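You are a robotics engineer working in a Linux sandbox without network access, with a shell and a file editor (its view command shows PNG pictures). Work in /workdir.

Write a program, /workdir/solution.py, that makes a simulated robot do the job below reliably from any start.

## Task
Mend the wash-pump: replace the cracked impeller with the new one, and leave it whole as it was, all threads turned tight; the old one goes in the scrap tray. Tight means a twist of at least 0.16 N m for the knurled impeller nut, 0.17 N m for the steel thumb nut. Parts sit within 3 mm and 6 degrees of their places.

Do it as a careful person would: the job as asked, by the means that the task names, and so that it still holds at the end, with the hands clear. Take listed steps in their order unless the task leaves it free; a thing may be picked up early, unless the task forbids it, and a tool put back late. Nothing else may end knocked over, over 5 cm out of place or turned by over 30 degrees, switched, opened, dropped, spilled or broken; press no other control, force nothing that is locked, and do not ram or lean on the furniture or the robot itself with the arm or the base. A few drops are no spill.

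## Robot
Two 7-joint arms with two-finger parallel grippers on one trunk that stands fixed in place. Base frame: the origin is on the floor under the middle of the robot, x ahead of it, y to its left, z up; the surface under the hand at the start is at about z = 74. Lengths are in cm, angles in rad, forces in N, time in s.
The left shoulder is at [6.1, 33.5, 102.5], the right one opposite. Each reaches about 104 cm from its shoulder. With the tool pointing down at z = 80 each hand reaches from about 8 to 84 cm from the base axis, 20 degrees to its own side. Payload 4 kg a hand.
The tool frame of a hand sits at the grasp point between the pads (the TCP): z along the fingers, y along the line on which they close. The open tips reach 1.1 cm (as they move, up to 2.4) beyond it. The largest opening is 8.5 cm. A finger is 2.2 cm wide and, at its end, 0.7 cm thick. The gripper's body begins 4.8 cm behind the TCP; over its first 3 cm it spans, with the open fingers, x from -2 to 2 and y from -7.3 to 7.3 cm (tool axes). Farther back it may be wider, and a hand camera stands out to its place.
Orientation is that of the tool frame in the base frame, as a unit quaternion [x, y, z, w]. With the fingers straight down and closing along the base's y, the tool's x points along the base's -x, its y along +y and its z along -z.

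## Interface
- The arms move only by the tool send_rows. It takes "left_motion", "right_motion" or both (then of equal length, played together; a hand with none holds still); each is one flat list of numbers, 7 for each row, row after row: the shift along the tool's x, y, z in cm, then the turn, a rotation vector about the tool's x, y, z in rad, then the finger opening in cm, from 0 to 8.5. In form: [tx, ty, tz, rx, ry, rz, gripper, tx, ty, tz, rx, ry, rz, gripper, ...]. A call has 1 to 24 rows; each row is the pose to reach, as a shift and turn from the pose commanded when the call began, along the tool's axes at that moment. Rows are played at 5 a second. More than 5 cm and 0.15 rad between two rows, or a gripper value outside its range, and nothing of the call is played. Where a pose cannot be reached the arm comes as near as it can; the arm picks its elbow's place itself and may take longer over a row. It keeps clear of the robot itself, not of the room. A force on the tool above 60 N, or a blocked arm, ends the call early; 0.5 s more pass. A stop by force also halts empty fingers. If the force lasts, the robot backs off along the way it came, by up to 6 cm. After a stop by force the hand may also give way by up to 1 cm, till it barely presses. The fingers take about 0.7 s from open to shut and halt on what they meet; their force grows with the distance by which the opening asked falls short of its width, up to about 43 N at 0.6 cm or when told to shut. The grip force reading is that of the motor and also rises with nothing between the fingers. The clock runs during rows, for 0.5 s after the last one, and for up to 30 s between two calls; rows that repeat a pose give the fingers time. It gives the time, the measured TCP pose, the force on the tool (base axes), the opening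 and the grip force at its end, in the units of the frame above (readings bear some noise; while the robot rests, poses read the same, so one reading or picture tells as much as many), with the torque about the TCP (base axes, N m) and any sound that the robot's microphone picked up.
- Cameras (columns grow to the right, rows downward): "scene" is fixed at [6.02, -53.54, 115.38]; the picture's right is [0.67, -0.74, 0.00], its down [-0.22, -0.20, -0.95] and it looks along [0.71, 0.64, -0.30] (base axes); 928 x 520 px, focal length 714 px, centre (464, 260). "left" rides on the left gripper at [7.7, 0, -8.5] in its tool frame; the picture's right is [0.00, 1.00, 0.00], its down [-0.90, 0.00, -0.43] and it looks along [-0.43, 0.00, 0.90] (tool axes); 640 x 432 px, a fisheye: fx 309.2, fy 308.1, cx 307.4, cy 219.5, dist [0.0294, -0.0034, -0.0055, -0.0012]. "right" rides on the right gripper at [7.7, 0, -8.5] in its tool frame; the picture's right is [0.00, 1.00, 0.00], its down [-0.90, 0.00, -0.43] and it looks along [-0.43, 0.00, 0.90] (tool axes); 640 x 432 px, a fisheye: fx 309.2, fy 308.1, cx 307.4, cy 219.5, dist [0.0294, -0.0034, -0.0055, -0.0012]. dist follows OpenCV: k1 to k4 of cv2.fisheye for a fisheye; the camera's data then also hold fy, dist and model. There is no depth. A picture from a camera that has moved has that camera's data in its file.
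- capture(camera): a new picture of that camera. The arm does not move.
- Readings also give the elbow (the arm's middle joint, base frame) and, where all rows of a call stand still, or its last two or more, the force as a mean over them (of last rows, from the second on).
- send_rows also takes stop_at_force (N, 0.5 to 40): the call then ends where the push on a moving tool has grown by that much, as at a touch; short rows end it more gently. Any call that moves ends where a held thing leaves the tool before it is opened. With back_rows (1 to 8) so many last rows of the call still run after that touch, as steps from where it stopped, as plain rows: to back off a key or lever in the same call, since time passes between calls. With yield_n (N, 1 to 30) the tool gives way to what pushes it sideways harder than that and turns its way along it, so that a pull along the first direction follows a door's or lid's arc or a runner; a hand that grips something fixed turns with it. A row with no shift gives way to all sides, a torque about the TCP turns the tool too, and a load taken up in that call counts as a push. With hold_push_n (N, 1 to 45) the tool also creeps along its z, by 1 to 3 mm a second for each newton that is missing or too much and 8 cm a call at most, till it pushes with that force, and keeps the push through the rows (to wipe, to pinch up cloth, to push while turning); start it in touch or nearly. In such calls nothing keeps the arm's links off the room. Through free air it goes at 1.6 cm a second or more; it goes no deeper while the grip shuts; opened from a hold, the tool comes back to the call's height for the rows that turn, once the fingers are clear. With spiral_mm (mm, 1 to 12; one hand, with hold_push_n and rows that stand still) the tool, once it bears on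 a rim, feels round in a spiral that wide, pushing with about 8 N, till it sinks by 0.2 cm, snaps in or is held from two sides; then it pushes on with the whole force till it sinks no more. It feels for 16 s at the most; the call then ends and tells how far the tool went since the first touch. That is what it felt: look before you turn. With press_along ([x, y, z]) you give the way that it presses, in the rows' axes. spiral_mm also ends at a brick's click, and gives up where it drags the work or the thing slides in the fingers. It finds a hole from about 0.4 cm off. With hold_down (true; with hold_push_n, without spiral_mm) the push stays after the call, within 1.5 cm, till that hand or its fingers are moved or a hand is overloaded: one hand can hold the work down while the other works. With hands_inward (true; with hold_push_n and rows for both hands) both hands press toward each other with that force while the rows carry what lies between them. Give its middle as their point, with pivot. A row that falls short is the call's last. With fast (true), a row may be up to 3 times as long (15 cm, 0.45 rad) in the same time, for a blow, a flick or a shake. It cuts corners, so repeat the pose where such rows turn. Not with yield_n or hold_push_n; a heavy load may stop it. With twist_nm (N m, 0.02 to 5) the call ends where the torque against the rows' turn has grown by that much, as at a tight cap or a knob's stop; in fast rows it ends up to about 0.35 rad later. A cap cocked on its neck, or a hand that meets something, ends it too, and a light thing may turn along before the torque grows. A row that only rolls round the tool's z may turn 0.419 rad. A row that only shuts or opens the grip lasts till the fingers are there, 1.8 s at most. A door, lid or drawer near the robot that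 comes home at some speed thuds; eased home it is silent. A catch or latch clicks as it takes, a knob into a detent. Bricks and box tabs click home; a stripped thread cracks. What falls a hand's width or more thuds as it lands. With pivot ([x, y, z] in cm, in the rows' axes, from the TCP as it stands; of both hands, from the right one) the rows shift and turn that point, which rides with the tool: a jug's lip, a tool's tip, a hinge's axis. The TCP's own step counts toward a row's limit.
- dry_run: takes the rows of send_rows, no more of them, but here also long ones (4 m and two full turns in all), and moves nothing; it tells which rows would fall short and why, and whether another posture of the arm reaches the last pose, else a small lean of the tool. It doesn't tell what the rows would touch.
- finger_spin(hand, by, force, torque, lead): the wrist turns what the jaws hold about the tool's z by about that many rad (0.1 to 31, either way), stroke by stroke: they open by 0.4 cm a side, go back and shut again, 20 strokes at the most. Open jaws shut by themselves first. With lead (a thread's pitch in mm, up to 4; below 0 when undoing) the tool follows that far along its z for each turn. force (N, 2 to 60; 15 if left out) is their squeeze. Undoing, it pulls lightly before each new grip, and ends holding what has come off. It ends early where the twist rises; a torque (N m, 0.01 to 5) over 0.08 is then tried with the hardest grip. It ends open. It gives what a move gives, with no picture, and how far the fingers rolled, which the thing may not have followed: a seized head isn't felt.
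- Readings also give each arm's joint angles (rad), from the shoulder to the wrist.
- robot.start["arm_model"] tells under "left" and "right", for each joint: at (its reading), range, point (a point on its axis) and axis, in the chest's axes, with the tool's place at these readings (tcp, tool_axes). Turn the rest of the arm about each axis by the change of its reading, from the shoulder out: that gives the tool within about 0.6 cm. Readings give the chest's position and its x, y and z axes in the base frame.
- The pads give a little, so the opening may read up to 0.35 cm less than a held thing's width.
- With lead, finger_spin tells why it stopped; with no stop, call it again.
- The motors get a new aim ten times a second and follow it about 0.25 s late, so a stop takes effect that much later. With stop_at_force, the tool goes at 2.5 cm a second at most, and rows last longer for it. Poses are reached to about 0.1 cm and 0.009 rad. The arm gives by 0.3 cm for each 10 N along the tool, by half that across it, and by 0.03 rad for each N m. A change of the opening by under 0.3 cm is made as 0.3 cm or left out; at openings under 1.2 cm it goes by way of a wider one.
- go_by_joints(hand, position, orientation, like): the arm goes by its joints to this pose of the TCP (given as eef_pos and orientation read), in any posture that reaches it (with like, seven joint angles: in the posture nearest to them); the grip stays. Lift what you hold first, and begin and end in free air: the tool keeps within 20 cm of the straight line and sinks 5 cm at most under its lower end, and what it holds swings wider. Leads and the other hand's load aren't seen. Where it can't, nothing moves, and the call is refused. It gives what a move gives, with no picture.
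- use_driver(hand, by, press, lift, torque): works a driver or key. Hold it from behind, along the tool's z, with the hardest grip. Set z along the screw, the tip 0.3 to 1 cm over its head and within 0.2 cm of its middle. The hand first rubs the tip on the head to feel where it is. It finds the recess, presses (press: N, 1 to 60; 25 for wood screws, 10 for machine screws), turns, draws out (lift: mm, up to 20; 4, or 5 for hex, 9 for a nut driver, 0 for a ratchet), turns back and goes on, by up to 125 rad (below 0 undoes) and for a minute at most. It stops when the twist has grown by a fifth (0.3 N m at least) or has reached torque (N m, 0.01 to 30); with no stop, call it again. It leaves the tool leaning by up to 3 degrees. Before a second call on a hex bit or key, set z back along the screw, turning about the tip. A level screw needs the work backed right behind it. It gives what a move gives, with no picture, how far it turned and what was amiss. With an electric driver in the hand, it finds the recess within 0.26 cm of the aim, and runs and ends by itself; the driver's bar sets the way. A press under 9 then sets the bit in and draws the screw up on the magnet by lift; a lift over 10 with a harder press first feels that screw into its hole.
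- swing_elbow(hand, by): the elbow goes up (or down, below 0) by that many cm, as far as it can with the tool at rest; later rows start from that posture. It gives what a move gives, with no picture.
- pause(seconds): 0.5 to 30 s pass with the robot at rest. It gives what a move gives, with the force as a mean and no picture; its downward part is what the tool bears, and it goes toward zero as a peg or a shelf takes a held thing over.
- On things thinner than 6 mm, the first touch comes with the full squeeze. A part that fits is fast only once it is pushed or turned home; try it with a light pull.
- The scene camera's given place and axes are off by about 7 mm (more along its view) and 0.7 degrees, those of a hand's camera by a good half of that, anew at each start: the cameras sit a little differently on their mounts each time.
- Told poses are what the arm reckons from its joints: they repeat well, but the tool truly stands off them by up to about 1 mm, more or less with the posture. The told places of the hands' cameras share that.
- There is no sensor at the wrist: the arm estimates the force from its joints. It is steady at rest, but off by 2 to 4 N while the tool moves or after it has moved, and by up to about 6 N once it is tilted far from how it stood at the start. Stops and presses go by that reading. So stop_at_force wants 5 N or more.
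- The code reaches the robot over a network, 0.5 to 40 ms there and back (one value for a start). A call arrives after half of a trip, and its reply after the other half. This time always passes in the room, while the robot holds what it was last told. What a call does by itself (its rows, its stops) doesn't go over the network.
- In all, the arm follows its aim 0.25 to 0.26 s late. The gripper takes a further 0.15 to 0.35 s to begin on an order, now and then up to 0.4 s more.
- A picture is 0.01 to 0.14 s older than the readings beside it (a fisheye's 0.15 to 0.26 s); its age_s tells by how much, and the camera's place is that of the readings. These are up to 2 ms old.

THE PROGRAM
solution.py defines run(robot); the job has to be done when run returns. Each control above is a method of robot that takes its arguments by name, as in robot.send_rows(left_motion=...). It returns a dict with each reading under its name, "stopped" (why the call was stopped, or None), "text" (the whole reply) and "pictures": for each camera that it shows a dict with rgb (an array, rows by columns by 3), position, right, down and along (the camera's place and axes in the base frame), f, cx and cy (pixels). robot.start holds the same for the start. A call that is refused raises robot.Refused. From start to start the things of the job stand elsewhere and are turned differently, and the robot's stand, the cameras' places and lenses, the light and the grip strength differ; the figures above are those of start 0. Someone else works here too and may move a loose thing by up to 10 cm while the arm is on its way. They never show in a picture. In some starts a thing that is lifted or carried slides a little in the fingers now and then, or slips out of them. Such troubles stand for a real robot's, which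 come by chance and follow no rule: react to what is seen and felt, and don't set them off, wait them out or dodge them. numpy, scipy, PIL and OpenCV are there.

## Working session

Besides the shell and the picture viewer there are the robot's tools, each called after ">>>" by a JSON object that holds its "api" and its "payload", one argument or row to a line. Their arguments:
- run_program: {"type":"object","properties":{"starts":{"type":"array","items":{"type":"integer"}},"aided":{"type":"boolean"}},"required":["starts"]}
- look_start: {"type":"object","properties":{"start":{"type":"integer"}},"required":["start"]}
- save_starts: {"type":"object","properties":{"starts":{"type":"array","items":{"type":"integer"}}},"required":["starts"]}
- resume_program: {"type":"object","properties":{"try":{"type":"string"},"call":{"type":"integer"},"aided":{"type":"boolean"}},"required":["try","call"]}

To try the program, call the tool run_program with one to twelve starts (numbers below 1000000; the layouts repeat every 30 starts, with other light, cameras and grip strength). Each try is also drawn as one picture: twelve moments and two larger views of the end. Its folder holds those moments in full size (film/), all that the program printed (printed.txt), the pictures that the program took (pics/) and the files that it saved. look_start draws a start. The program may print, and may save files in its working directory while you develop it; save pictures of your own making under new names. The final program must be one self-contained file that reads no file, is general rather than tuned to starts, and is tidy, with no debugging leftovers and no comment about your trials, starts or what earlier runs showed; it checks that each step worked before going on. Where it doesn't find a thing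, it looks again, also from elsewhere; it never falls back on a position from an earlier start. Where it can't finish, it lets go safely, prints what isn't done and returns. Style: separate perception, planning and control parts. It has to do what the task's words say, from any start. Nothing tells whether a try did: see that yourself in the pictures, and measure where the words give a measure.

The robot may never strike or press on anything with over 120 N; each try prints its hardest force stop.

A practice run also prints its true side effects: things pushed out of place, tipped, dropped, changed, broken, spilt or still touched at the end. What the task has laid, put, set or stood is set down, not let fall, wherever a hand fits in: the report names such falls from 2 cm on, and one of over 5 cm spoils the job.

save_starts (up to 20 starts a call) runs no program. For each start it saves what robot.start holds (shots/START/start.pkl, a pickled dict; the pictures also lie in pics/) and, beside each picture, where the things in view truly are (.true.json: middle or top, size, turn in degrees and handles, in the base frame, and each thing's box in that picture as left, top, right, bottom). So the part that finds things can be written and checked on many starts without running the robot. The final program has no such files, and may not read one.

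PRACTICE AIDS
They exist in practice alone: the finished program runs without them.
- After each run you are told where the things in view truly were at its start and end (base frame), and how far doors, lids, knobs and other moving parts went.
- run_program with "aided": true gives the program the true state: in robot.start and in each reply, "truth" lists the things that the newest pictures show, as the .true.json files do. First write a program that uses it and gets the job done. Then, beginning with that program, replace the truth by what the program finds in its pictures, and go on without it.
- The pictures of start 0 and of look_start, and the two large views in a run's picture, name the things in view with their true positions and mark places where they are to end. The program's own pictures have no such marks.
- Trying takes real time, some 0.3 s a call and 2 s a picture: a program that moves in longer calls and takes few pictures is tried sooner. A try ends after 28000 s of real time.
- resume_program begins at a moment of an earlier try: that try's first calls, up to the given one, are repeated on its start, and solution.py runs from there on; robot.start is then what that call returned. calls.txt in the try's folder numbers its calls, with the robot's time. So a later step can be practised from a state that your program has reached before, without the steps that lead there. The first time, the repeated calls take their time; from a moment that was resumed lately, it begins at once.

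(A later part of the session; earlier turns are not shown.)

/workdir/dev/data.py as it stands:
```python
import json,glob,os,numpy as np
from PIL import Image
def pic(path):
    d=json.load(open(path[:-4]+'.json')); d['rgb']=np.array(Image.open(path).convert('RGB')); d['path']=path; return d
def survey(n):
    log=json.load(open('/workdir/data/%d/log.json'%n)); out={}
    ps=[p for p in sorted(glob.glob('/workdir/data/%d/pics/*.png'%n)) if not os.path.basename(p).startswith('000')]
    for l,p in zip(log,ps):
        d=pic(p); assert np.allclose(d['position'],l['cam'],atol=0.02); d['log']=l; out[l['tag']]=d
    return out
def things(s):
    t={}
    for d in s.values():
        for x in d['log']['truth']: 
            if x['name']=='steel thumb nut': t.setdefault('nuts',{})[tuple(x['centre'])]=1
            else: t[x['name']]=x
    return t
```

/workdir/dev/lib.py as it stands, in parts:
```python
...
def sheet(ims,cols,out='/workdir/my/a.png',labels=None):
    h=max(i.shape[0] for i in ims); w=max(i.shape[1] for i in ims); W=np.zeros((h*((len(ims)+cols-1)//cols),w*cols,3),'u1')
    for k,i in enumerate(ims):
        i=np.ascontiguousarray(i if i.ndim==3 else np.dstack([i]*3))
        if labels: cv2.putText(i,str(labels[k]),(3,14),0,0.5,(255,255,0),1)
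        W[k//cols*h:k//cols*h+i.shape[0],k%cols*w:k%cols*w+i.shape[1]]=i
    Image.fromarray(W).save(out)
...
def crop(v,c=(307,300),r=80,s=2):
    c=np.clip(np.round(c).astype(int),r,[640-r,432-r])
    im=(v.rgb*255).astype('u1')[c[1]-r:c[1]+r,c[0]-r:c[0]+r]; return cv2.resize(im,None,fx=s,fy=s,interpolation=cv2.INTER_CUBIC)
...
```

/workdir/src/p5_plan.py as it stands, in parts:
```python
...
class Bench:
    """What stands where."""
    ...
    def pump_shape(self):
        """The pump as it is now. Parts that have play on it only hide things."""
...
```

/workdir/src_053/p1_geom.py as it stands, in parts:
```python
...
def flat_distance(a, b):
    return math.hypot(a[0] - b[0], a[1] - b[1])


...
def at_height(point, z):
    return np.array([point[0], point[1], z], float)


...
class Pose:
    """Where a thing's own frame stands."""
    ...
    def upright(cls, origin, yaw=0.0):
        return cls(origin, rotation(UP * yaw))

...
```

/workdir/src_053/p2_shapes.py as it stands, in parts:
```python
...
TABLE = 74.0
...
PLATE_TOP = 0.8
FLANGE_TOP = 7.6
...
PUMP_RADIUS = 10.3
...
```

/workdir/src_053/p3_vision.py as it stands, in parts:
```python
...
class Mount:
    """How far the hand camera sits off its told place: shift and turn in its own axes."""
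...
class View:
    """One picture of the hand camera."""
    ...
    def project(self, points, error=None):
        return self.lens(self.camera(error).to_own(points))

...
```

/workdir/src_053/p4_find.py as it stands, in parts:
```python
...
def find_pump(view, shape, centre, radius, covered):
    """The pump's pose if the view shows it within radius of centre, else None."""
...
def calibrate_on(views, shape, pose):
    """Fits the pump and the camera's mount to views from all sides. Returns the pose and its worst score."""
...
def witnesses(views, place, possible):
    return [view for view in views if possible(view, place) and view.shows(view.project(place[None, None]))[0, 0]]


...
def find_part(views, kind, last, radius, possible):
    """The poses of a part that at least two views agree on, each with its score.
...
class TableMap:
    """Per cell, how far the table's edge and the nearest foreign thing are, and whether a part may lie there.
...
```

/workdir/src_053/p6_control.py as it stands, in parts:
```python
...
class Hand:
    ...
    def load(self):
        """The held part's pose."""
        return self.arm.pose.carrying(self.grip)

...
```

>>> {"api": "run_program", "payload": {
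  "starts": [166,167,168,169,170,171,172,173,174,175,176,177]
}}

```text
start 166: the program ran to its end; ended at 2057 s after 1210 calls; force stops 0; side effects: none; picture: runs/053_start166/film.png
truly, at the start (base frame, cm): wash pump motor middle [74.4, -24.1, 80.0], turned -26.0 degrees; new impeller middle [82.1, -36.2, 74.9], turned -80.0 degrees; diffuser ring middle [74.4, -24.1, 82.6], turned -26.0 degrees; pump cover middle [74.5, -23.8, 86.2], turned -26.0 degrees; steel thumb nut middle [77.0, -18.9, 84.9], turned -26.0 degrees; steel thumb nut middle [68.6, -24.4, 84.9], turned -26.0 degrees; steel thumb nut middle [77.6, -28.9, 84.9], turned -26.0 degrees; scrap top [65.2, -3.5, 74.4], turned -72.0 degrees; scrap tray middle [65.2, -3.5, 75.4], turned -72.0 degrees
truly, at the end (base frame, cm): wash pump motor middle [74.7, -24.0, 80.0], turned -25.0 degrees; diffuser ring middle [74.7, -23.9, 82.6], turned -25.0 degrees; pump cover middle [75.0, -23.7, 86.2], turned -25.0 degrees; steel thumb nut middle [77.2, -18.8, 84.9], turned -161.0 degrees; steel thumb nut middle [69.0, -24.5, 84.9], turned -136.0 degrees; steel thumb nut middle [78.0, -28.8, 84.8], turned 145.0 degrees; cracked impeller middle [63.6, -3.8, 75.3], turned -65.0 degrees; scrap top [65.2, -3.5, 74.4], turned -72.0 degrees
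truly, parts that move: white mailer left lid wing turns from 90 (shut) to 0 (open) degrees: 0 at the start, 0 to 0 on the way, 0 at the end; white mailer tuck flap turns from 90 (shut) to 0 (open) degrees: -0 at the start, -0 to -0 on the way, -0 at the end
Trying again (thumb nut 1: it is not in the fingers).
Trying again (new impeller: it is not in the fingers).
The knurled impeller nut takes a twist of 0.33 N m.
Trying again (cover: stopped in row 10 (right hand): the held thing left the tool; the commanded pose is now the measured one).
The thumb nut 1 takes a twist of 0.35 N m.
The thumb nut 2 takes a twist of 0.29 N m.
The thumb nut 3 takes a twist of 0.24 N m.
The pump is mended.

start 167: the program ran to its end; ended at 1672 s after 963 calls; force stops 0; side effects: none; picture: runs/053_start167/film.png
truly, at the start (base frame, cm): wash pump motor middle [65.4, -9.0, 80.0], turned -106.0 degrees; new impeller middle [54.7, -36.7, 74.9], turned -101.0 degrees; diffuser ring middle [65.4, -9.0, 82.6], turned -106.0 degrees; pump cover middle [65.7, -9.0, 86.2], turned -106.0 degrees; steel thumb nut middle [71.0, -10.6, 84.9], turned -106.0 degrees; steel thumb nut middle [64.1, -3.3, 84.9], turned -106.0 degrees; steel thumb nut middle [61.2, -12.9, 84.9], turned -106.0 degrees; scrap top [64.3, 12.0, 74.4], turned -118.0 degrees; scrap tray middle [64.3, 12.0, 75.4], turned -118.0 degrees
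truly, at the end (base frame, cm): wash pump motor middle [63.9, -9.6, 80.0], turned -106.0 degrees; new impeller middle [63.9, -9.7, 82.8], turned -103.0 degrees; diffuser ring middle [64.0, -9.5, 82.6], turned -107.0 degrees; pump cover middle [64.2, -9.7, 86.2], turned -107.0 degrees; steel thumb nut middle [69.5, -11.3, 84.9], turned -154.0 degrees; steel thumb nut middle [62.6, -4.0, 84.9], turned 101.0 degrees; steel thumb nut middle [59.7, -13.6, 84.8], turned 53.0 degrees; cracked impeller middle [62.9, 11.0, 75.3], turned 127.0 degrees; scrap top [64.3, 12.0, 74.4], turned -118.0 degrees
truly, parts that move: white mailer tuck flap turns from 90 (shut) to 0 (open) degrees: -0 at the start, -0 to -0 on the way, -0 at the end; white mailer left lid wing turns from 90 (shut) to 0 (open) degrees: 0 at the start, 0 to 0 on the way, 0 at the end; white mailer left back ear turns from 90 (shut) to 0 (open) degrees: 0 at the start, 0 to 0 on the way, 0 at the end; white mailer lid turns from 90 (shut) to 0 (open) degrees: -0 at the start, -0 to -0 on the way, -0 at the end; white mailer right lid wing turns from 90 (shut) to 0 (open) degrees: 0 at the start, 0 to 0 on the way, 0 at the end
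The knurled impeller nut takes a twist of 0.48 N m.
The thumb nut 1 takes a twist of 0.24 N m.
The thumb nut 2 takes a twist of 0.40 N m.
The thumb nut 3 takes a twist of 0.28 N m.
The pump is mended.

start 168: the program ran to its end; ended at 1818 s after 1037 calls; force stops 0; side effects: none; picture: runs/053_start168/film.png
truly, at the start (base frame, cm): wash pump motor middle [66.6, -28.1, 80.9], turned -62.0 degrees; diffuser ring middle [66.5, -27.8, 83.5], turned -62.0 degrees; pump cover middle [66.5, -27.3, 87.0], turned -62.0 degrees; steel thumb nut middle [71.5, -24.8, 85.7], turned -62.0 degrees; steel thumb nut middle [61.4, -24.5, 85.1], turned -62.0 degrees; steel thumb nut middle [66.1, -33.3, 86.4], turned -62.0 degrees; scrap top [67.2, -1.6, 74.4], turned 106.0 degrees; scrap tray middle [67.2, -1.6, 75.4], turned 106.0 degrees
truly, at the end (base frame, cm): wash pump motor middle [67.0, -28.0, 80.0], turned -61.0 degrees; diffuser ring middle [67.1, -28.0, 82.6], turned -62.0 degrees; pump cover middle [67.3, -27.9, 86.2], turned -62.0 degrees; steel thumb nut middle [72.1, -25.2, 84.9], turned 103.0 degrees; steel thumb nut middle [62.1, -25.0, 84.9], turned -164.0 degrees; steel thumb nut middle [66.9, -33.8, 84.8], turned 112.0 degrees; cracked impeller middle [65.9, -1.8, 75.3], turned -82.0 degrees; scrap top [67.2, -1.6, 74.4], turned 106.0 degrees
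truly, parts that move: white mailer left lid wing turns from 90 (shut) to 0 (open) degrees: 0 at the start, 0 to 0 on the way, 0 at the end; white mailer tuck flap turns from 90 (shut) to 0 (open) degrees: -0 at the start, -0 to -0 on the way, -0 at the end; white mailer lid turns from 90 (shut) to 0 (open) degrees: -0 at the start, -0 to -0 on the way, -0 at the end
Trying again (thumb nut 2: it sticks).
The knurled impeller nut takes a twist of 0.38 N m.
The thumb nut 1 takes a twist of 0.39 N m.
The thumb nut 2 takes a twist of 0.39 N m.
The thumb nut 3 takes a twist of 0.42 N m.
The pump is mended.

start 169: the program ran to its end; ended at 1745 s after 984 calls; force stops 0; side effects: none; picture: runs/053_start169/film.png
truly, at the start (base frame, cm): wash pump motor middle [75.3, -24.7, 80.7], turned -116.0 degrees; new impeller middle [71.5, -30.8, 74.9], turned -97.0 degrees; diffuser ring middle [75.4, -24.5, 83.3], turned -116.0 degrees; pump cover middle [75.8, -24.2, 86.9], turned -116.0 degrees; steel thumb nut middle [80.7, -26.8, 85.6], turned -116.0 degrees; steel thumb nut middle [75.1, -18.5, 85.0], turned -116.0 degrees; steel thumb nut middle [70.7, -27.5, 86.1], turned -116.0 degrees; scrap top [71.9, 10.1, 74.4], turned -83.0 degrees; scrap tray middle [71.9, 10.1, 75.4], turned -83.0 degrees
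truly, at the end (base frame, cm): wash pump motor middle [75.9, -24.6, 80.0], turned -115.0 degrees; diffuser ring middle [76.1, -24.5, 82.6], turned -115.0 degrees; pump cover middle [76.2, -24.7, 86.2], turned -116.0 degrees; steel thumb nut middle [81.2, -27.0, 84.9], turned -40.0 degrees; steel thumb nut middle [75.4, -18.8, 84.9], turned 54.0 degrees; steel thumb nut middle [71.1, -27.9, 84.8], turned 41.0 degrees; cracked impeller middle [71.0, 9.6, 75.3], turned -80.0 degrees; scrap top [71.9, 10.1, 74.4], turned -83.0 degrees
truly, parts that move: white mailer tuck flap turns from 90 (shut) to 0 (open) degrees: -0 at the start, -0 to -0 on the way, -0 at the end; white mailer left lid wing turns from 90 (shut) to 0 (open) degrees: 0 at the start, 0 to 0 on the way, 0 at the end; white mailer lid turns from 90 (shut) to 0 (open) degrees: -0 at the start, -0 to -0 on the way, -0 at the end; white mailer right lid wing turns from 90 (shut) to 0 (open) degrees: 0 at the start, 0 to 0 on the way, 0 at the end
The knurled impeller nut takes a twist of 0.35 N m.
The thumb nut 1 takes a twist of 0.34 N m.
The thumb nut 2 takes a twist of 0.29 N m.
The thumb nut 3 takes a twist of 0.35 N m.
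The pump is mended.

start 170: the program ran to its end; ended at 1839 s after 1088 calls; force stops 0; side effects: none; picture: runs/053_start170/film.png
truly, at the start (base frame, cm): wash pump motor middle [70.0, -42.3, 80.9], turned -58.0 degrees; diffuser ring middle [70.4, -42.1, 83.4], turned -58.0 degrees; pump cover middle [71.1, -41.7, 87.0], turned -58.0 degrees; knurled impeller nut middle [70.7, -41.9, 86.0], turned -58.0 degrees; steel thumb nut middle [75.6, -38.9, 84.8], turned -58.0 degrees; steel thumb nut middle [65.6, -39.2, 86.2], turned -58.0 degrees; steel thumb nut middle [70.9, -47.7, 86.2], turned -58.0 degrees; scrap top [68.5, -5.4, 74.4], turned 50.0 degrees; scrap tray middle [68.5, -5.4, 75.4], turned 50.0 degrees
truly, at the end (base frame, cm): wash pump motor middle [70.5, -42.3, 80.0], turned -58.0 degrees; diffuser ring middle [70.5, -42.2, 82.6], turned -58.0 degrees; pump cover middle [70.8, -42.2, 86.2], turned -59.0 degrees; knurled impeller nut middle [70.5, -42.3, 85.1], turned 143.0 degrees; steel thumb nut middle [75.4, -39.3, 84.9], turned -175.0 degrees; steel thumb nut middle [65.4, -39.6, 84.9], turned -160.0 degrees; steel thumb nut middle [70.7, -48.1, 84.8], turned 143.0 degrees; cracked impeller middle [67.2, -5.8, 75.3], turned -30.0 degrees; scrap top [68.5, -5.4, 74.4], turned 50.0 degrees
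truly, parts that move: white mailer tuck flap turns from 90 (shut) to 0 (open) degrees: -0 at the start, -0 to -0 on the way, -0 at the end; white mailer left lid wing turns from 90 (shut) to 0 (open) degrees: 0 at the start, 0 to 0 on the way, 0 at the end; white mailer lid turns from 90 (shut) to 0 (open) degrees: -0 at the start, -0 to -0 on the way, -0 at the end
Trying again (thumb nut 3: the fingers met something on their way down).
Trying again (thumb nut 3: the fingers met something on their way down).
Trying again (thumb nut 3: the fingers met something on their way down).
The knurled impeller nut takes a twist of 0.49 N m.
Trying again (thumb nut 1: stopped in row 7 (right hand): the held thing left the tool; the commanded pose is now the measured one).
The thumb nut 1 takes a twist of 0.39 N m.
The thumb nut 2 takes a twist of 0.34 N m.
The thumb nut 3 takes a twist of 0.41 N m.
The pump is mended.

start 171: the program ran to its end; ended at 1797 s after 1024 calls; force stops 0; side effects: none; picture: runs/053_start171/film.png
truly, at the start (base frame, cm): wash pump motor middle [64.0, -3.5, 80.0], turned -48.0 degrees; new impeller middle [67.4, -26.7, 74.9], turned -97.0 degrees; diffuser ring middle [64.0, -3.5, 82.6], turned -48.0 degrees; pump cover middle [64.1, -3.3, 86.2], turned -48.0 degrees; knurled impeller nut middle [64.0, -3.5, 85.1], turned -48.0 degrees; steel thumb nut middle [68.2, 0.4, 84.9], turned -48.0 degrees; steel thumb nut middle [58.4, -1.7, 84.9], turned -48.0 degrees; steel thumb nut middle [65.2, -9.1, 84.9], turned -48.0 degrees; scrap top [62.4, 27.5, 74.4], turned -53.0 degrees; scrap tray middle [62.4, 27.5, 75.4], turned -53.0 degrees
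truly, at the end (base frame, cm): wash pump motor middle [64.3, -3.4, 80.0], turned -47.0 degrees; new impeller middle [64.3, -3.3, 82.8], turned -107.0 degrees; diffuser ring middle [64.2, -3.3, 82.6], turned -48.0 degrees; pump cover middle [64.5, -3.2, 86.2], turned -48.0 degrees; knurled impeller nut middle [64.3, -3.4, 85.1], turned 156.0 degrees; steel thumb nut middle [68.5, 0.6, 84.9], turned -165.0 degrees; steel thumb nut middle [58.8, -1.7, 84.9], turned -158.0 degrees; steel thumb nut middle [65.6, -9.0, 84.8], turned 162.0 degrees; cracked impeller middle [61.0, 26.5, 75.3], turned -87.0 degrees; scrap top [62.3, 27.4, 74.4], turned -53.0 degrees; scrap tray middle [62.3, 27.4, 75.4], turned -53.0 degrees
truly, parts that move: white mailer tuck flap turns from 90 (shut) to 0 (open) degrees: -0 at the start, -0 to -0 on the way, -0 at the end; white mailer left lid wing turns from 90 (shut) to 0 (open) degrees: 0 at the start, 0 to 0 on the way, 0 at the end; white mailer lid turns from 90 (shut) to 0 (open) degrees: -0 at the start, -0 to -0 on the way, -0 at the end; white mailer right lid wing turns from 90 (shut) to 0 (open) degrees: 0 at the start, 0 to 0 on the way, 0 at the end; white mailer left back ear turns from 90 (shut) to 0 (open) degrees: 0 at the start, 0 to 0 on the way, 0 at the end
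The knurled impeller nut takes a twist of 0.38 N m.
The thumb nut 1 takes a twist of 0.38 N m.
The thumb nut 2 takes a twist of 0.37 N m.
The thumb nut 3 takes a twist of 0.33 N m.
The pump is mended.

start 172: the program ran to its end; ended at 1742 s after 991 calls; force stops 0; side effects: none; picture: runs/053_start172/film.png
truly, at the start (base frame, cm): wash pump motor middle [64.7, -24.3, 80.3], turned -124.0 degrees; new impeller middle [61.3, -32.8, 74.9], turned -93.0 degrees; diffuser ring middle [64.8, -24.2, 82.9], turned -124.0 degrees; pump cover middle [65.1, -24.2, 86.5], turned -124.0 degrees; knurled impeller nut middle [64.9, -24.1, 85.5], turned -124.0 degrees; steel thumb nut middle [69.7, -27.3, 85.2], turned -124.0 degrees; steel thumb nut middle [65.2, -18.3, 85.0], turned -124.0 degrees; steel thumb nut middle [59.7, -26.7, 85.5], turned -124.0 degrees; scrap top [69.2, 2.6, 74.4], turned -32.0 degrees; scrap tray middle [69.2, 2.6, 75.4], turned -32.0 degrees
truly, at the end (base frame, cm): wash pump motor middle [65.3, -23.9, 80.0], turned -124.0 degrees; new impeller middle [65.3, -23.9, 82.8], turned -94.0 degrees; diffuser ring middle [65.4, -23.8, 82.6], turned -124.0 degrees; pump cover middle [65.5, -24.1, 86.2], turned -125.0 degrees; knurled impeller nut middle [65.3, -23.9, 85.1], turned 33.0 degrees; steel thumb nut middle [70.1, -27.1, 84.9], turned -80.0 degrees; steel thumb nut middle [65.7, -18.1, 84.9], turned 102.0 degrees; steel thumb nut middle [60.1, -26.5, 84.8], turned 52.0 degrees; cracked impeller middle [67.7, 2.1, 75.3], turned 17.0 degrees; scrap top [69.2, 2.6, 74.4], turned -32.0 degrees
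truly, parts that move: white mailer left lid wing turns from 90 (shut) to 0 (open) degrees: 0 at the start, 0 to 0 on the way, 0 at the end; white mailer tuck flap turns from 90 (shut) to 0 (open) degrees: -0 at the start, -0 to -0 on the way, -0 at the end; white mailer lid turns from 90 (shut) to 0 (open) degrees: -0 at the start, -0 to -0 on the way, -0 at the end; white mailer left back ear turns from 90 (shut) to 0 (open) degrees: 0 at the start, 0 to 0 on the way, 0 at the end
The knurled impeller nut takes a twist of 0.45 N m.
The thumb nut 1 takes a twist of 0.31 N m.
The thumb nut 2 takes a twist of 0.39 N m.
The thumb nut 3 takes a twist of 0.40 N m.
The pump is mended.

start 173: the program ran to its end; ended at 1752 s after 997 calls; force stops 0; side effects: none; picture: runs/053_start173/film.png
truly, at the start (base frame, cm): wash pump motor middle [68.4, -4.4, 80.0], turned -75.0 degrees; new impeller middle [73.3, -29.6, 74.9], turned -93.0 degrees; diffuser ring middle [68.4, -4.4, 82.6], turned -75.0 degrees; pump cover middle [68.7, -4.3, 86.2], turned -75.0 degrees; steel thumb nut middle [74.0, -2.9, 84.9], turned -75.0 degrees; steel thumb nut middle [64.3, -0.3, 84.9], turned -75.0 degrees; steel thumb nut middle [66.9, -10.0, 84.9], turned -75.0 degrees; scrap top [77.0, 14.9, 74.4], turned -74.0 degrees
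truly, at the end (base frame, cm): wash pump motor middle [68.6, -4.2, 80.0], turned -75.0 degrees; new impeller middle [68.6, -4.1, 82.8], turned -93.0 degrees; diffuser ring middle [68.7, -4.1, 82.6], turned -75.0 degrees; pump cover middle [68.9, -4.2, 86.2], turned -76.0 degrees; steel thumb nut middle [74.2, -2.7, 84.9], turned -114.0 degrees; steel thumb nut middle [64.5, -0.1, 84.9], turned -149.0 degrees; steel thumb nut middle [67.1, -9.8, 84.8], turned 129.0 degrees; cracked impeller middle [75.1, 14.3, 75.3], turned 54.0 degrees; scrap top [76.9, 14.9, 74.4], turned -73.0 degrees
truly, parts that move: white mailer tuck flap turns from 90 (shut) to 0 (open) degrees: -0 at the start, -0 to -0 on the way, -0 at the end; white mailer left lid wing turns from 90 (shut) to 0 (open) degrees: 0 at the start, 0 to 0 on the way, 0 at the end; white mailer lid turns from 90 (shut) to 0 (open) degrees: -0 at the start, -0 to -0 on the way, -0 at the end; white mailer right lid wing turns from 90 (shut) to 0 (open) degrees: 0 at the start, 0 to 0 on the way, 0 at the end; white mailer left back ear turns from 90 (shut) to 0 (open) degrees: 0 at the start, 0 to 0 on the way, 0 at the end; white mailer back wall turns from 90 (shut) to 0 (open) degrees: -0 at the start, -0 to -0 on the way, -0 at the end
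The knurled impeller nut takes a twist of 0.46 N m.
The thumb nut 1 takes a twist of 0.31 N m.
The thumb nut 2 takes a twist of 0.27 N m.
The thumb nut 3 takes a twist of 0.31 N m.
The pump is mended.

start 174: the program crashed; ended at 1635 s after 947 calls; force stops 0; side effects: none; picture: runs/053_start174/film.png
truly, at the start (base frame, cm): wash pump motor middle [61.9, -4.5, 80.0], turned -108.0 degrees; new impeller middle [66.2, -21.1, 74.9], turned -101.0 degrees; diffuser ring middle [61.9, -4.5, 82.6], turned -108.0 degrees; pump cover middle [62.2, -4.6, 86.2], turned -108.0 degrees; steel thumb nut middle [67.4, -6.3, 84.9], turned -108.0 degrees; steel thumb nut middle [60.7, 1.2, 84.9], turned -108.0 degrees; steel thumb nut middle [57.6, -8.4, 84.9], turned -108.0 degrees; scrap top [72.9, 16.2, 74.4], turned -57.0 degrees
truly, at the end (base frame, cm): wash pump motor middle [62.0, -4.5, 80.0], turned -108.0 degrees; new impeller middle [62.0, -4.5, 82.8], turned -102.0 degrees; diffuser ring middle [62.1, -4.5, 82.6], turned -108.0 degrees; pump cover middle [62.2, -4.6, 86.2], turned -109.0 degrees; steel thumb nut middle [67.5, -6.3, 84.9], turned 57.0 degrees; steel thumb nut middle [67.4, -25.4, 75.2], turned -179.0 degrees; steel thumb nut middle [57.6, -8.4, 84.8], turned -58.0 degrees; cracked impeller middle [71.5, 15.1, 75.3], turned 14.0 degrees; scrap top [72.9, 16.2, 74.4], turned -57.0 degrees; wash pump leaflet middle [84.7, -23.7, 87.3], turned -93.0 degrees; scrap tray middle [72.9, 16.2, 75.4], turned -57.0 degrees
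truly, parts that move: white mailer left lid wing turns from 90 (shut) to 0 (open) degrees: 0 at the start, 0 to 0 on the way, 0 at the end; white mailer tuck flap turns from 90 (shut) to 0 (open) degrees: -0 at the start, -0 to -0 on the way, -0 at the end; white mailer lid turns from 90 (shut) to 0 (open) degrees: -0 at the start, -0 to -0 on the way, -0 at the end; white mailer right lid wing turns from 90 (shut) to 0 (open) degrees: 0 at the start, 0 to 0 on the way, 0 at the end; white mailer left back ear turns from 90 (shut) to 0 (open) degrees: 0 at the start, 0 to 0 on the way, 0 at the end
Trying again (thrust collar: it is not in the fingers).
Trying again (cracked impeller: it is not in the fingers).
The knurled impeller nut takes a twist of 0.40 N m.
The thumb nut 1 takes a twist of 0.38 N m.
The thumb nut 2 takes a twist of 0.30 N m.
Trying again (thumb nut 3: stopped in row 4 (right hand): the held thing left the tool; the commanded pose is now the measured one).
Trying again (thumb nut 3: the arm does not get there).
Traceback (most recent call last):
  File "solution.py", line 2155, in run
    mechanic.persist(*steps[0][1:])
    ~~~~~~~~~~~~~~~~^^^^^^^^^^^^^^^
  File "solution.py", line 1857, in persist
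    return action(part) if part else action()
           ~~~~~~^^^^^^
  File "solution.py", line 2056, in fit
    self.take_upright(part)
    ~~~~~~~~~~~~~~~~~^^^^^^
  File "solution.py", line 2014, in take_upright
    stance, load = self.take_loose(part, None), self.hand.load
                   ~~~~~~~~~~~~~~~^^^^^^^^^^^^
  File "solution.py", line 1970, in take_loose
    stance = self.scout.hover_over(part, berth)
  File "solution.py", line 1706, in hover_over
    if len(part.missed) < 3 and not self.bench.ways_to_take(part):
                                    ~~~~~~~~~~~~~~~~~~~~~~~^^^^^^
  File "solution.py", line 1066, in ways_to_take
    yaws = [usable_yaw(pose.yaw + math.radians(way), pose.origin) for way in kind.ways]
                       ^^^^^^^^
AttributeError: 'NoneType' object has no attribute 'yaw'

start 175: the program ran to its end; ended at 1765 s after 997 calls; force stops 0; side effects: none; picture: runs/053_start175/film.png
truly, at the start (base frame, cm): wash pump motor middle [69.7, -8.0, 80.0], turned -49.0 degrees; new impeller middle [79.0, -31.4, 74.9], turned -77.0 degrees; diffuser ring middle [69.7, -8.0, 82.6], turned -49.0 degrees; pump cover middle [69.9, -7.8, 86.2], turned -49.0 degrees; steel thumb nut middle [74.1, -4.2, 84.9], turned -49.0 degrees; steel thumb nut middle [64.3, -6.1, 84.9], turned -49.0 degrees; steel thumb nut middle [70.8, -13.7, 84.9], turned -49.0 degrees; scrap top [61.7, 15.8, 74.4], turned -80.0 degrees; scrap tray middle [61.7, 15.8, 75.4], turned -80.0 degrees
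truly, at the end (base frame, cm): wash pump motor middle [70.3, -7.7, 80.0], turned -48.0 degrees; new impeller middle [70.3, -7.7, 82.8], turned -79.0 degrees; diffuser ring middle [70.3, -7.6, 82.6], turned -48.0 degrees; pump cover middle [70.5, -7.6, 86.2], turned -49.0 degrees; steel thumb nut middle [74.6, -3.9, 84.9], turned -179.0 degrees; steel thumb nut middle [64.8, -5.9, 84.9], turned -158.0 degrees; steel thumb nut middle [71.5, -13.4, 84.8], turned 91.0 degrees; cracked impeller middle [60.7, 14.9, 75.3], turned 61.0 degrees; scrap top [61.7, 15.8, 74.4], turned -80.0 degrees
truly, parts that move: white mailer left lid wing turns from 90 (shut) to 0 (open) degrees: 0 at the start, 0 to 0 on the way, 0 at the end; white mailer tuck flap turns from 90 (shut) to 0 (open) degrees: -0 at the start, -0 to -0 on the way, -0 at the end; white mailer lid turns from 90 (shut) to 0 (open) degrees: -0 at the start, -0 to -0 on the way, -0 at the end; white mailer left back ear turns from 90 (shut) to 0 (open) degrees: 0 at the start, 0 to 0 on the way, 0 at the end
The knurled impeller nut takes a twist of 0.39 N m.
The thumb nut 1 takes a twist of 0.35 N m.
The thumb nut 2 takes a twist of 0.28 N m.
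The thumb nut 3 takes a twist of 0.39 N m.
The pump is mended.

start 176: the program ran to its end; ended at 1771 s after 1034 calls; force stops 0; side effects: none; picture: runs/053_start176/film.png
truly, at the start (base frame, cm): wash pump motor middle [71.7, -21.1, 80.0], turned -74.0 degrees; new impeller middle [78.1, -33.4, 74.9], turned -91.0 degrees; diffuser ring middle [71.7, -21.1, 82.6], turned -74.0 degrees; pump cover middle [71.9, -21.0, 86.2], turned -74.0 degrees; steel thumb nut middle [77.3, -19.6, 84.9], turned -74.0 degrees; steel thumb nut middle [67.5, -17.1, 84.9], turned -74.0 degrees; steel thumb nut middle [70.2, -26.7, 84.9], turned -74.0 degrees; scrap top [70.4, 8.3, 74.4], turned 117.0 degrees; scrap tray middle [70.4, 8.3, 75.4], turned 117.0 degrees
truly, at the end (base frame, cm): wash pump motor middle [72.0, -21.0, 80.0], turned -75.0 degrees; diffuser ring middle [72.0, -20.9, 82.6], turned -76.0 degrees; pump cover middle [72.3, -21.0, 86.2], turned -75.0 degrees; steel thumb nut middle [77.5, -19.5, 84.9], turned 140.0 degrees; steel thumb nut middle [67.8, -16.9, 84.9], turned 171.0 degrees; steel thumb nut middle [70.5, -26.6, 84.8], turned 139.0 degrees; cracked impeller middle [69.2, 7.6, 75.3], turned -119.0 degrees; scrap top [70.4, 8.3, 74.4], turned 117.0 degrees
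truly, parts that move: white mailer left lid wing turns from 90 (shut) to 0 (open) degrees: 0 at the start, 0 to 0 on the way, 0 at the end; white mailer tuck flap turns from 90 (shut) to 0 (open) degrees: -0 at the start, -0 to -0 on the way, -0 at the end; white mailer lid turns from 90 (shut) to 0 (open) degrees: -0 at the start, -0 to -0 on the way, -0 at the end
The knurled impeller nut takes a twist of 0.32 N m.
The thumb nut 1 takes a twist of 0.29 N m.
The thumb nut 2 takes a twist of 0.18 N m.
The thumb nut 2 takes a twist of 0.29 N m.
The thumb nut 3 takes a twist of 0.41 N m.
The pump is mended.

start 177: the program ran to its end; ended at 1811 s after 1041 calls; force stops 0; side effects: none; picture: runs/053_start177/film.png
truly, at the start (base frame, cm): wash pump motor middle [68.2, -6.7, 81.1], turned -98.0 degrees; diffuser ring middle [68.3, -6.3, 83.7], turned -98.0 degrees; pump cover middle [68.6, -5.7, 87.2], turned -98.0 degrees; knurled impeller nut middle [68.3, -5.8, 86.2], turned -98.0 degrees; steel thumb nut middle [74.1, -6.7, 86.0], turned -98.0 degrees; steel thumb nut middle [66.1, -0.6, 85.1], turned -98.0 degrees; steel thumb nut middle [64.8, -10.4, 86.8], turned -98.0 degrees; scrap top [62.3, 11.6, 74.4], turned 29.0 degrees; scrap tray middle [62.3, 11.6, 75.4], turned 29.0 degrees; wash pump leaflet middle [89.7, 8.2, 87.3], turned -93.0 degrees
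truly, at the end (base frame, cm): wash pump motor middle [68.5, -6.5, 80.0], turned -97.0 degrees; diffuser ring middle [68.6, -6.5, 82.6], turned -97.0 degrees; pump cover middle [68.7, -6.6, 86.2], turned -98.0 degrees; knurled impeller nut middle [68.5, -6.5, 85.1], turned 78.0 degrees; steel thumb nut middle [74.2, -7.3, 84.9], turned -142.0 degrees; steel thumb nut middle [66.2, -1.2, 84.9], turned -176.0 degrees; steel thumb nut middle [64.9, -11.2, 84.8], turned -56.0 degrees; cracked impeller middle [61.1, 10.8, 75.3], turned -102.0 degrees; scrap top [62.3, 11.6, 74.4], turned 29.0 degrees
Trying again (thumb nut 1: it is not in the fingers).
The knurled impeller nut takes a twist of 0.38 N m.
The thumb nut 1 takes a twist of 0.37 N m.
The thumb nut 2 takes a twist of 0.34 N m.
The thumb nut 3 takes a twist of 0.21 N m.
The pump is mended.
```

```bash
cd /workdir && cat src/p*.py | cmp - solution.py && echo "solution.py is the final build" ; tail -75 runs/053_start174/calls.txt | cut -c1-170; ls runs/053_start174/pics | tail -30 | tr '\n' ' '
```

```text
solution.py is the final build
873 1507.8 s send_rows
874 1508.8 s pause
875 1508.8 s capture
876 1511.5 s send_rows
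877 1512.5 s pause
878 1512.5 s capture
879 1515.2 s send_rows
880 1516.3 s pause
881 1516.3 s capture
882 1519.0 s send_rows
883 1520.0 s pause
884 1520.0 s capture
885 1526.7 s send_rows
886 1527.8 s pause
887 1527.8 s capture
888 1530.5 s send_rows
889 1531.5 s pause
890 1531.5 s capture
891 1534.2 s send_rows
892 1535.2 s pause
893 1535.2 s capture
894 1538.0 s send_rows
895 1539.0 s pause
896 1539.0 s capture
897 1550.8 s send_rows
898 1551.8 s pause
899 1551.8 s capture
900 1553.9 s send_rows
901 1555.0 s pause
902 1555.0 s capture
903 1558.6 s send_rows
904 1559.7 s pause
905 1559.7 s capture
906 1561.6 s send_rows
907 1562.6 s pause
908 1562.6 s capture
909 1565.5 s send_rows
910 1566.5 s pause
911 1566.6 s capture
912 1569.4 s send_rows
913 1570.4 s pause
914 1570.5 s capture
915 1598.5 s send_rows
916 1599.5 s pause
917 1599.5 s capture
918 1602.2 s send_rows
919 1603.2 s pause
920 1603.3 s capture
921 1606.0 s send_rows
922 1607.0 s pause
923 1607.0 s capture
924 1609.8 s send_rows
925 1610.8 s pause
926 1610.8 s capture
927 1613.1 s send_rows
928 1614.0 s send_rows
929 1615.0 s send_rows
930 1615.9 s send_rows
931 1616.9 s send_rows
932 1617.8 s send_rows
933 1618.5 s send_rows
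934 1619.5 s send_rows
935 1621.5 s send_rows
936 1622.9 s send_rows
937 1623.9 s pause
938 1624.0 s capture
939 1626.7 s send_rows
940 1627.7 s pause
941 1627.7 s capture
942 1630.4 s send_rows
943 1631.4 s pause
944 1631.4 s capture
945 1634.2 s send_rows
946 1635.2 s pause
947 1635.2 s capture
946_right.json 946_right.png 949_right.json 949_right.png 952_right.json 952_right.png 955_right.json 955_right.png 958_right.json 958_right.png 962_right.json 962_right.png 965_right.json 965_right.png 968_right.json 968_right.png 971_right.json 971_right.png 974_right.json 974_right.png 977_right.json 977_right.png 980_right.json 980_right.png 983_right.json 983_right.png 986_right.json 986_right.png 989_right.json 989_right.png 
```

View /workdir/runs/053_start174/film.png

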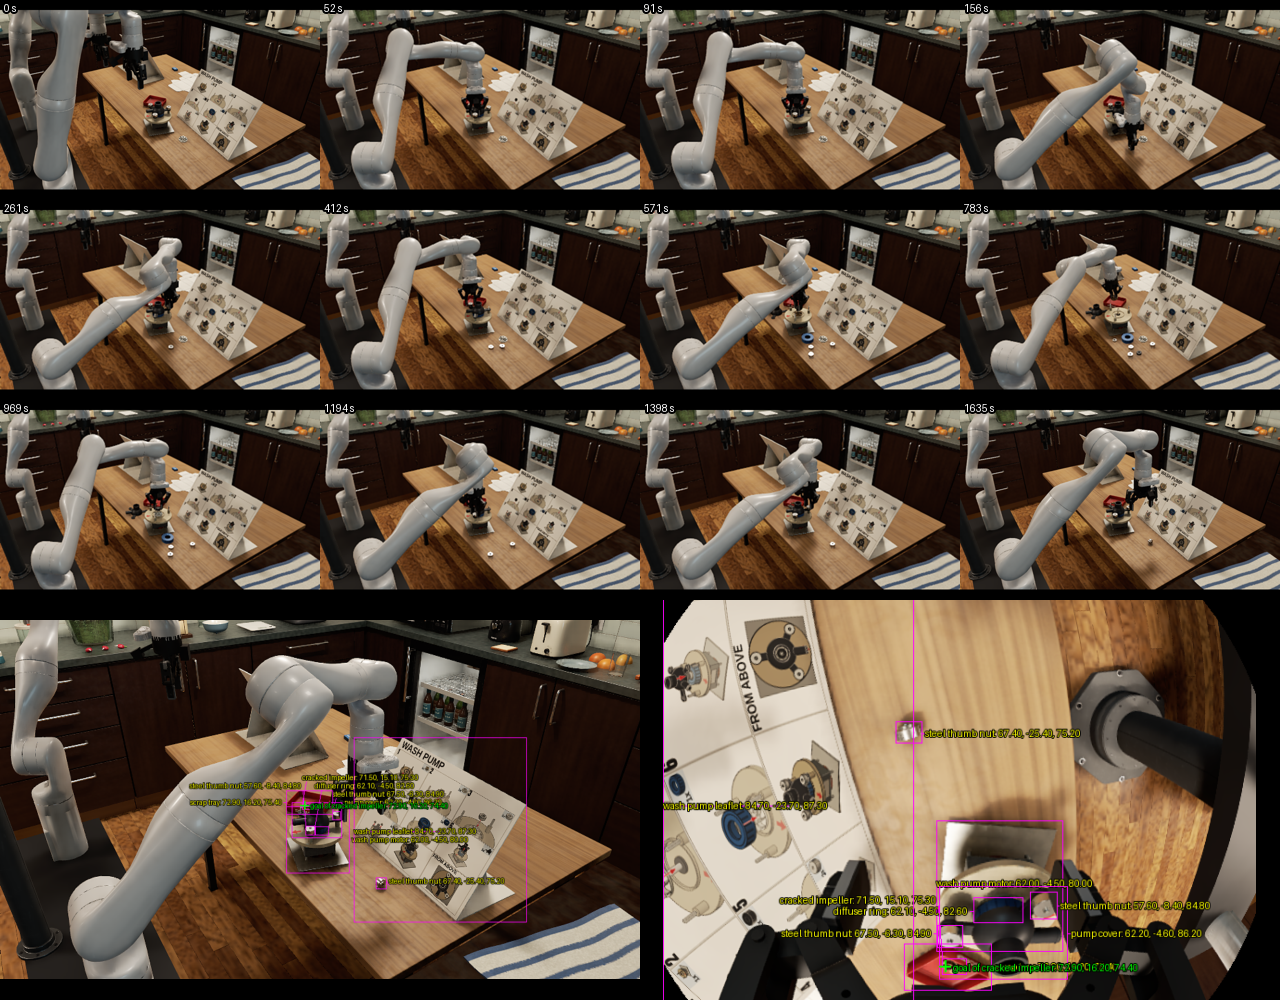

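```bash
cd /workdir && python3 - <<'E'
import glob,json,os,numpy as np
R='runs/053_start174/'
calls=[l.split() for l in open(R+'calls.txt') if l[0].isdigit()]
caps=[c for c in calls if c[3]=='capture']
ps=sorted((p for p in glob.glob(R+'pics/*_right.json') if not os.path.basename(p).startswith('000')),key=lambda p:int(os.path.basename(p).split('_')[0]))
print(len(caps),len(ps))
AX=np.array([[0.0,-0.902,-0.431],[1,0,0],[0,-0.431,0.902]])
for c,p in list(zip(caps,ps))[-48:]:
    j=json.load(open(p)); A=np.array([j['right'],j['down'],j['along']]).T; T=A@AX.T; tcp=np.array(j['position'])-T@[7.7,0,-8.5]
    print(c[0],c[1],os.path.basename(p)[:3],tcp.round(1),'yaw %.2f'%np.arctan2(-T[1,0],-T[0,0]),'lean %.2f'%np.arccos(min(1,-T[2,2])))
E
sed -n 1,3p runs/053_start174/calls.txt; awk '$1>=795 && $1<=873' runs/053_start174/calls.txt | awk '{printf "%s:%s:%s ", $1,$2,substr($4,1,5)}'
```

```text
90 90
439 813.6 489 [62.  -4.5 90.5] yaw -1.90 lean 0.03
445 822.1 495 [62.2 -4.5 89.9] yaw -1.90 lean 0.02
449 826.5 500 [ 53.8 -14.   80.9] yaw -2.95 lean 0.02
460 841.0 511 [62.1 -4.5 89.5] yaw -2.94 lean 0.02
466 848.1 517 [62.1 -4.4 90.7] yaw -2.94 lean 0.03
470 852.8 521 [ 58.3 -28.4  81. ] yaw -2.01 lean 0.03
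478 866.0 529 [62.1 -4.5 90. ] yaw -2.01 lean 0.02
576 1031.9 631 [62.  -4.5 91.4] yaw 3.11 lean 0.03
580 1037.8 635 [ 59.8 -16.8  80.9] yaw 1.51 lean 0.02
594 1054.6 649 [62.1 -4.5 90.6] yaw 1.51 lean 0.03
604 1066.5 659 [62.1 -4.5 88.5] yaw 1.50 lean 0.02
609 1071.2 664 [58.7 13.6 84.2] yaw 2.02 lean 0.03
616 1083.4 672 [62.1 -4.5 93.8] yaw 2.03 lean 0.03
625 1092.8 681 [62.2 -4.5 93.7] yaw 2.03 lean 0.03
629 1098.4 685 [ 57.2 -23.2  81.3] yaw 1.93 lean 0.03
636 1109.7 692 [57.8 -8.3 90.1] yaw 1.93 lean 0.02
725 1274.4 784 [57.8 -8.3 91.4] yaw 3.08 lean 0.03
730 1279.0 789 [ 62.3 -25.6  81.2] yaw 2.99 lean 0.03
733 1283.4 792 [ 62.3 -25.6  96.8] yaw 1.17 lean 0.03
736 1287.1 795 [ 62.2 -25.5  96.2] yaw 2.68 lean 0.02
739 1291.0 798 [ 62.2 -25.6  95.3] yaw -2.11 lean 0.02
742 1294.7 801 [ 62.3 -25.5  94.8] yaw -0.61 lean 0.03
745 1303.1 804 [ 54.2 -27.1  81.3] yaw -0.68 lean 0.03
756 1318.6 815 [67.7 -6.4 90.2] yaw -0.68 lean 0.02
850 1482.8 912 [67.6 -6.3 91.4] yaw 3.05 lean 0.03
857 1491.6 919 [ 67.2 -27.2  81.3] yaw -0.95 lean 0.02
875 1508.8 937 [ 63.1 -26.   96.8] yaw -0.52 lean 0.03
878 1512.5 940 [ 63.1 -26.   96.2] yaw -2.02 lean 0.02
881 1516.3 943 [ 63.1 -26.   95.5] yaw 2.77 lean 0.02
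884 1520.0 946 [ 63.  -26.   94.7] yaw 1.26 lean 0.03
887 1527.8 949 [62.2 -4.4 96.8] yaw 1.51 lean 0.03
890 1531.5 952 [62.2 -4.5 96.1] yaw 3.01 lean 0.03
893 1535.2 955 [62.1 -4.4 95.5] yaw -1.77 lean 0.03
896 1539.0 958 [62.1 -4.4 94.7] yaw -0.28 lean 0.02
899 1551.8 962 [ 56.1 -32.  105.8] yaw -0.22 lean 0.02
902 1555.0 965 [ 56.   -1.9 105.8] yaw 0.01 lean 0.03
905 1559.7 968 [ 55.8   6.  105.9] yaw -1.57 lean 0.02
908 1562.6 971 [ 62.  -18.  105.7] yaw -1.58 lean 0.02
911 1566.6 974 [ 62.   -8.  105.8] yaw -3.12 lean 0.03
914 1570.5 977 [ 64.1 -37.9 105.8] yaw 3.06 lean 0.03
917 1599.5 980 [ 63.1 -26.1  96.8] yaw 1.17 lean 0.03
920 1603.3 983 [ 63.1 -25.9  96.2] yaw 2.66 lean 0.03
923 1607.0 986 [ 63.  -25.9  95.4] yaw -2.12 lean 0.02
926 1610.8 989 [ 63.  -25.9  94.7] yaw -0.62 lean 0.03
938 1624.0 100 [ 63.7 -21.5  96.9] yaw -0.44 lean 0.03
941 1627.7 100 [ 63.5 -21.5  96.1] yaw -1.94 lean 0.03
944 1631.4 100 [ 63.5 -21.5  95.4] yaw 2.84 lean 0.03
947 1635.2 101 [ 63.6 -21.5  94.8] yaw 1.34 lean 0.03
1 2.2 s send_rows
2 2.9 s send_rows
3 5.6 s go_by_joints
795:1407.2:send_ 796:1412.7:send_ 797:1414.0:send_ 798:1419.7:send_ 799:1420.8:send_ 800:1426.3:send_ 801:1427.4:send_ 802:1433.1:send_ 803:1434.2:send_ 804:1439.7:send_ 805:1440.4:send_ 806:1441.1:send_ 807:1441.8:send_ 808:1443.1:send_ 809:1448.9:send_ 810:1449.8:send_ 811:1453.2:send_ 812:1453.9:send_ 813:1454.6:send_ 814:1455.3:send_ 815:1456.0:send_ 816:1456.7:send_ 817:1457.5:send_ 818:1458.2:send_ 819:1458.9:send_ 820:1459.6:send_ 821:1460.3:send_ 822:1461.0:send_ 823:1461.7:send_ 824:1462.4:send_ 825:1463.1:send_ 826:1463.8:send_ 827:1464.5:send_ 828:1465.2:send_ 829:1467.0:send_ 830:1467.7:send_ 831:1468.4:send_ 832:1469.7:send_ 833:1470.4:send_ 834:1471.1:send_ 835:1471.8:send_ 836:1472.5:send_ 837:1473.3:send_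 838:1474.0:send_ 839:1474.7:send_ 840:1475.5:send_ 841:1476.2:send_ 842:1476.9:send_ 843:1477.6:send_ 844:1478.3:send_ 845:1479.0:send_ 846:1480.1:send_ 847:1480.8:send_ 848:1481.8:send_ 849:1482.8:pause 850:1482.8:captu 851:1483.7:send_ 852:1484.5:send_ 853:1488.4:send_ 854:1489.3:send_ 855:1490.5:send_ 856:1491.6:pause 857:1491.6:captu 858:1492.3:send_ 859:1493.0:send_ 860:1493.7:send_ 861:1494.4:send_ 862:1497.3:send_ 863:1498.1:send_ 864:1498.8:send_ 865:1499.5:send_ 866:1500.2:send_ 867:1501.3:send_ 868:1502.4:send_ 869:1503.8:send_ 870:1504.7:send_ 871:1505.7:send_ 872:1506.5:send_ 873:1507.8:send_ 
```

```bash
cd /workdir && cat > dev/t_174.py <<'E'
exec(open('/workdir/dev/lib.py').read())
R='/workdir/runs/053_start174/pics/'
NS=sorted(int(os.path.basename(p).split('_')[0]) for p in glob.glob(R+'*_right.png'))
def vw(ns,m,op=8.5): return [View(pic(R+'%03d_right.png'%n),op,m) for n in ns]
m=Mount(); b=Bench()
b.old_impeller.fitted=False; b.new_impeller.fitted=True; nut=b.thumb_nuts[2]; nut.fitted=False
V=vw((949,952,955,958),m); sh=b.pump_shape()
pose=find_pump(V[0],sh,np.array([62,-4.5,74.]),10,True)
for _ in range(2): pose,s=calibrate_on(V,sh,pose)
b.pump=pose; print(pose.origin,math.degrees(pose.yaw),s,m.error.round(3)); print(NS[:12])
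S=vw(NS[1:7],m); b.tray=next(t for t in map(find_tray,S) if t is not None)
p0=np.array([61.9,-4.5,74.]); b.table=TableMap(S,p0,[(p0,13.),(b.tray.origin,10.)])
possible=partial(b.could_stand,nut)
def show(title,vs,last,r,floors=(0.,)):
    print(title)
    for i,lie in enumerate(nut.lies):
        for fl in floors:
            out=find_part(vs,lie,Pose.upright(at_height(last,TABLE+fl)),r,possible); seen=[]
            for p,s in sorted(out,key=lambda o:-o[1]):
                if all(flat_distance(p.origin,q)>1 for q in seen): seen.append(p.origin); print('  lie',i,p.origin.round(1),'yaw %.0f tilt %.0f'%(math.degrees(p.yaw),math.degrees(p.tilt)),round(s,2),len(witnesses(vs,p.origin,possible)))
if __name__=='__main__':
    A=vw((937,940,943,946),m); L=np.array([63.1,-26,74])
    show('round',A,L,18.)
    show('pump',V,pose.origin,PUMP_RADIUS,(0.,PLATE_TOP,FLANGE_TOP))
    show('over',vw((962,965,968,971,974,977),m),L,45.)
    B=vw((980,983,986,989),m); show('round2',B,L,18.)
    C=vw(NS[-4:],m); show('round3',C,L,18.)
    sheet([crop(v,v.project(np.array([[67.4,-25.4,75.2]],float))[0],32,5) for v in A+B+C],4)
E
time python3 dev/t_174.py
```

```text
[62.09876617 -4.47573596 74.        ] 161.55375869755252 0.6989600947708354 [-0.486 -0.355 -0.895  0.002 -0.003 -0.   ]
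[0, 7, 11, 15, 18, 22, 25, 30, 103, 111, 189, 194]
round
  lie 2 [ 67.6 -25.2  74. ] yaw 91 tilt 0 0.69 4
pump
over
  lie 1 [72.3 16.  74. ] yaw 0 tilt 0 0.61 5
  lie 1 [72.7 14.4 74. ] yaw 0 tilt 0 0.57 5
  lie 2 [ 67.6 -25.2  74. ] yaw 94 tilt 0 0.71 6
  lie 2 [72.7 15.4 74. ] yaw 49 tilt 0 0.56 5
  lie 2 [70.9 15.5 74. ] yaw 131 tilt 0 0.53 5
round2
  lie 2 [ 67.6 -25.2  74. ] yaw 91 tilt 0 0.69 4
round3
  lie 2 [ 67.6 -25.2  74. ] yaw 91 tilt 0 0.63 4
real	1m1.830s
user	1m0.685s
sys	0m0.307s
```

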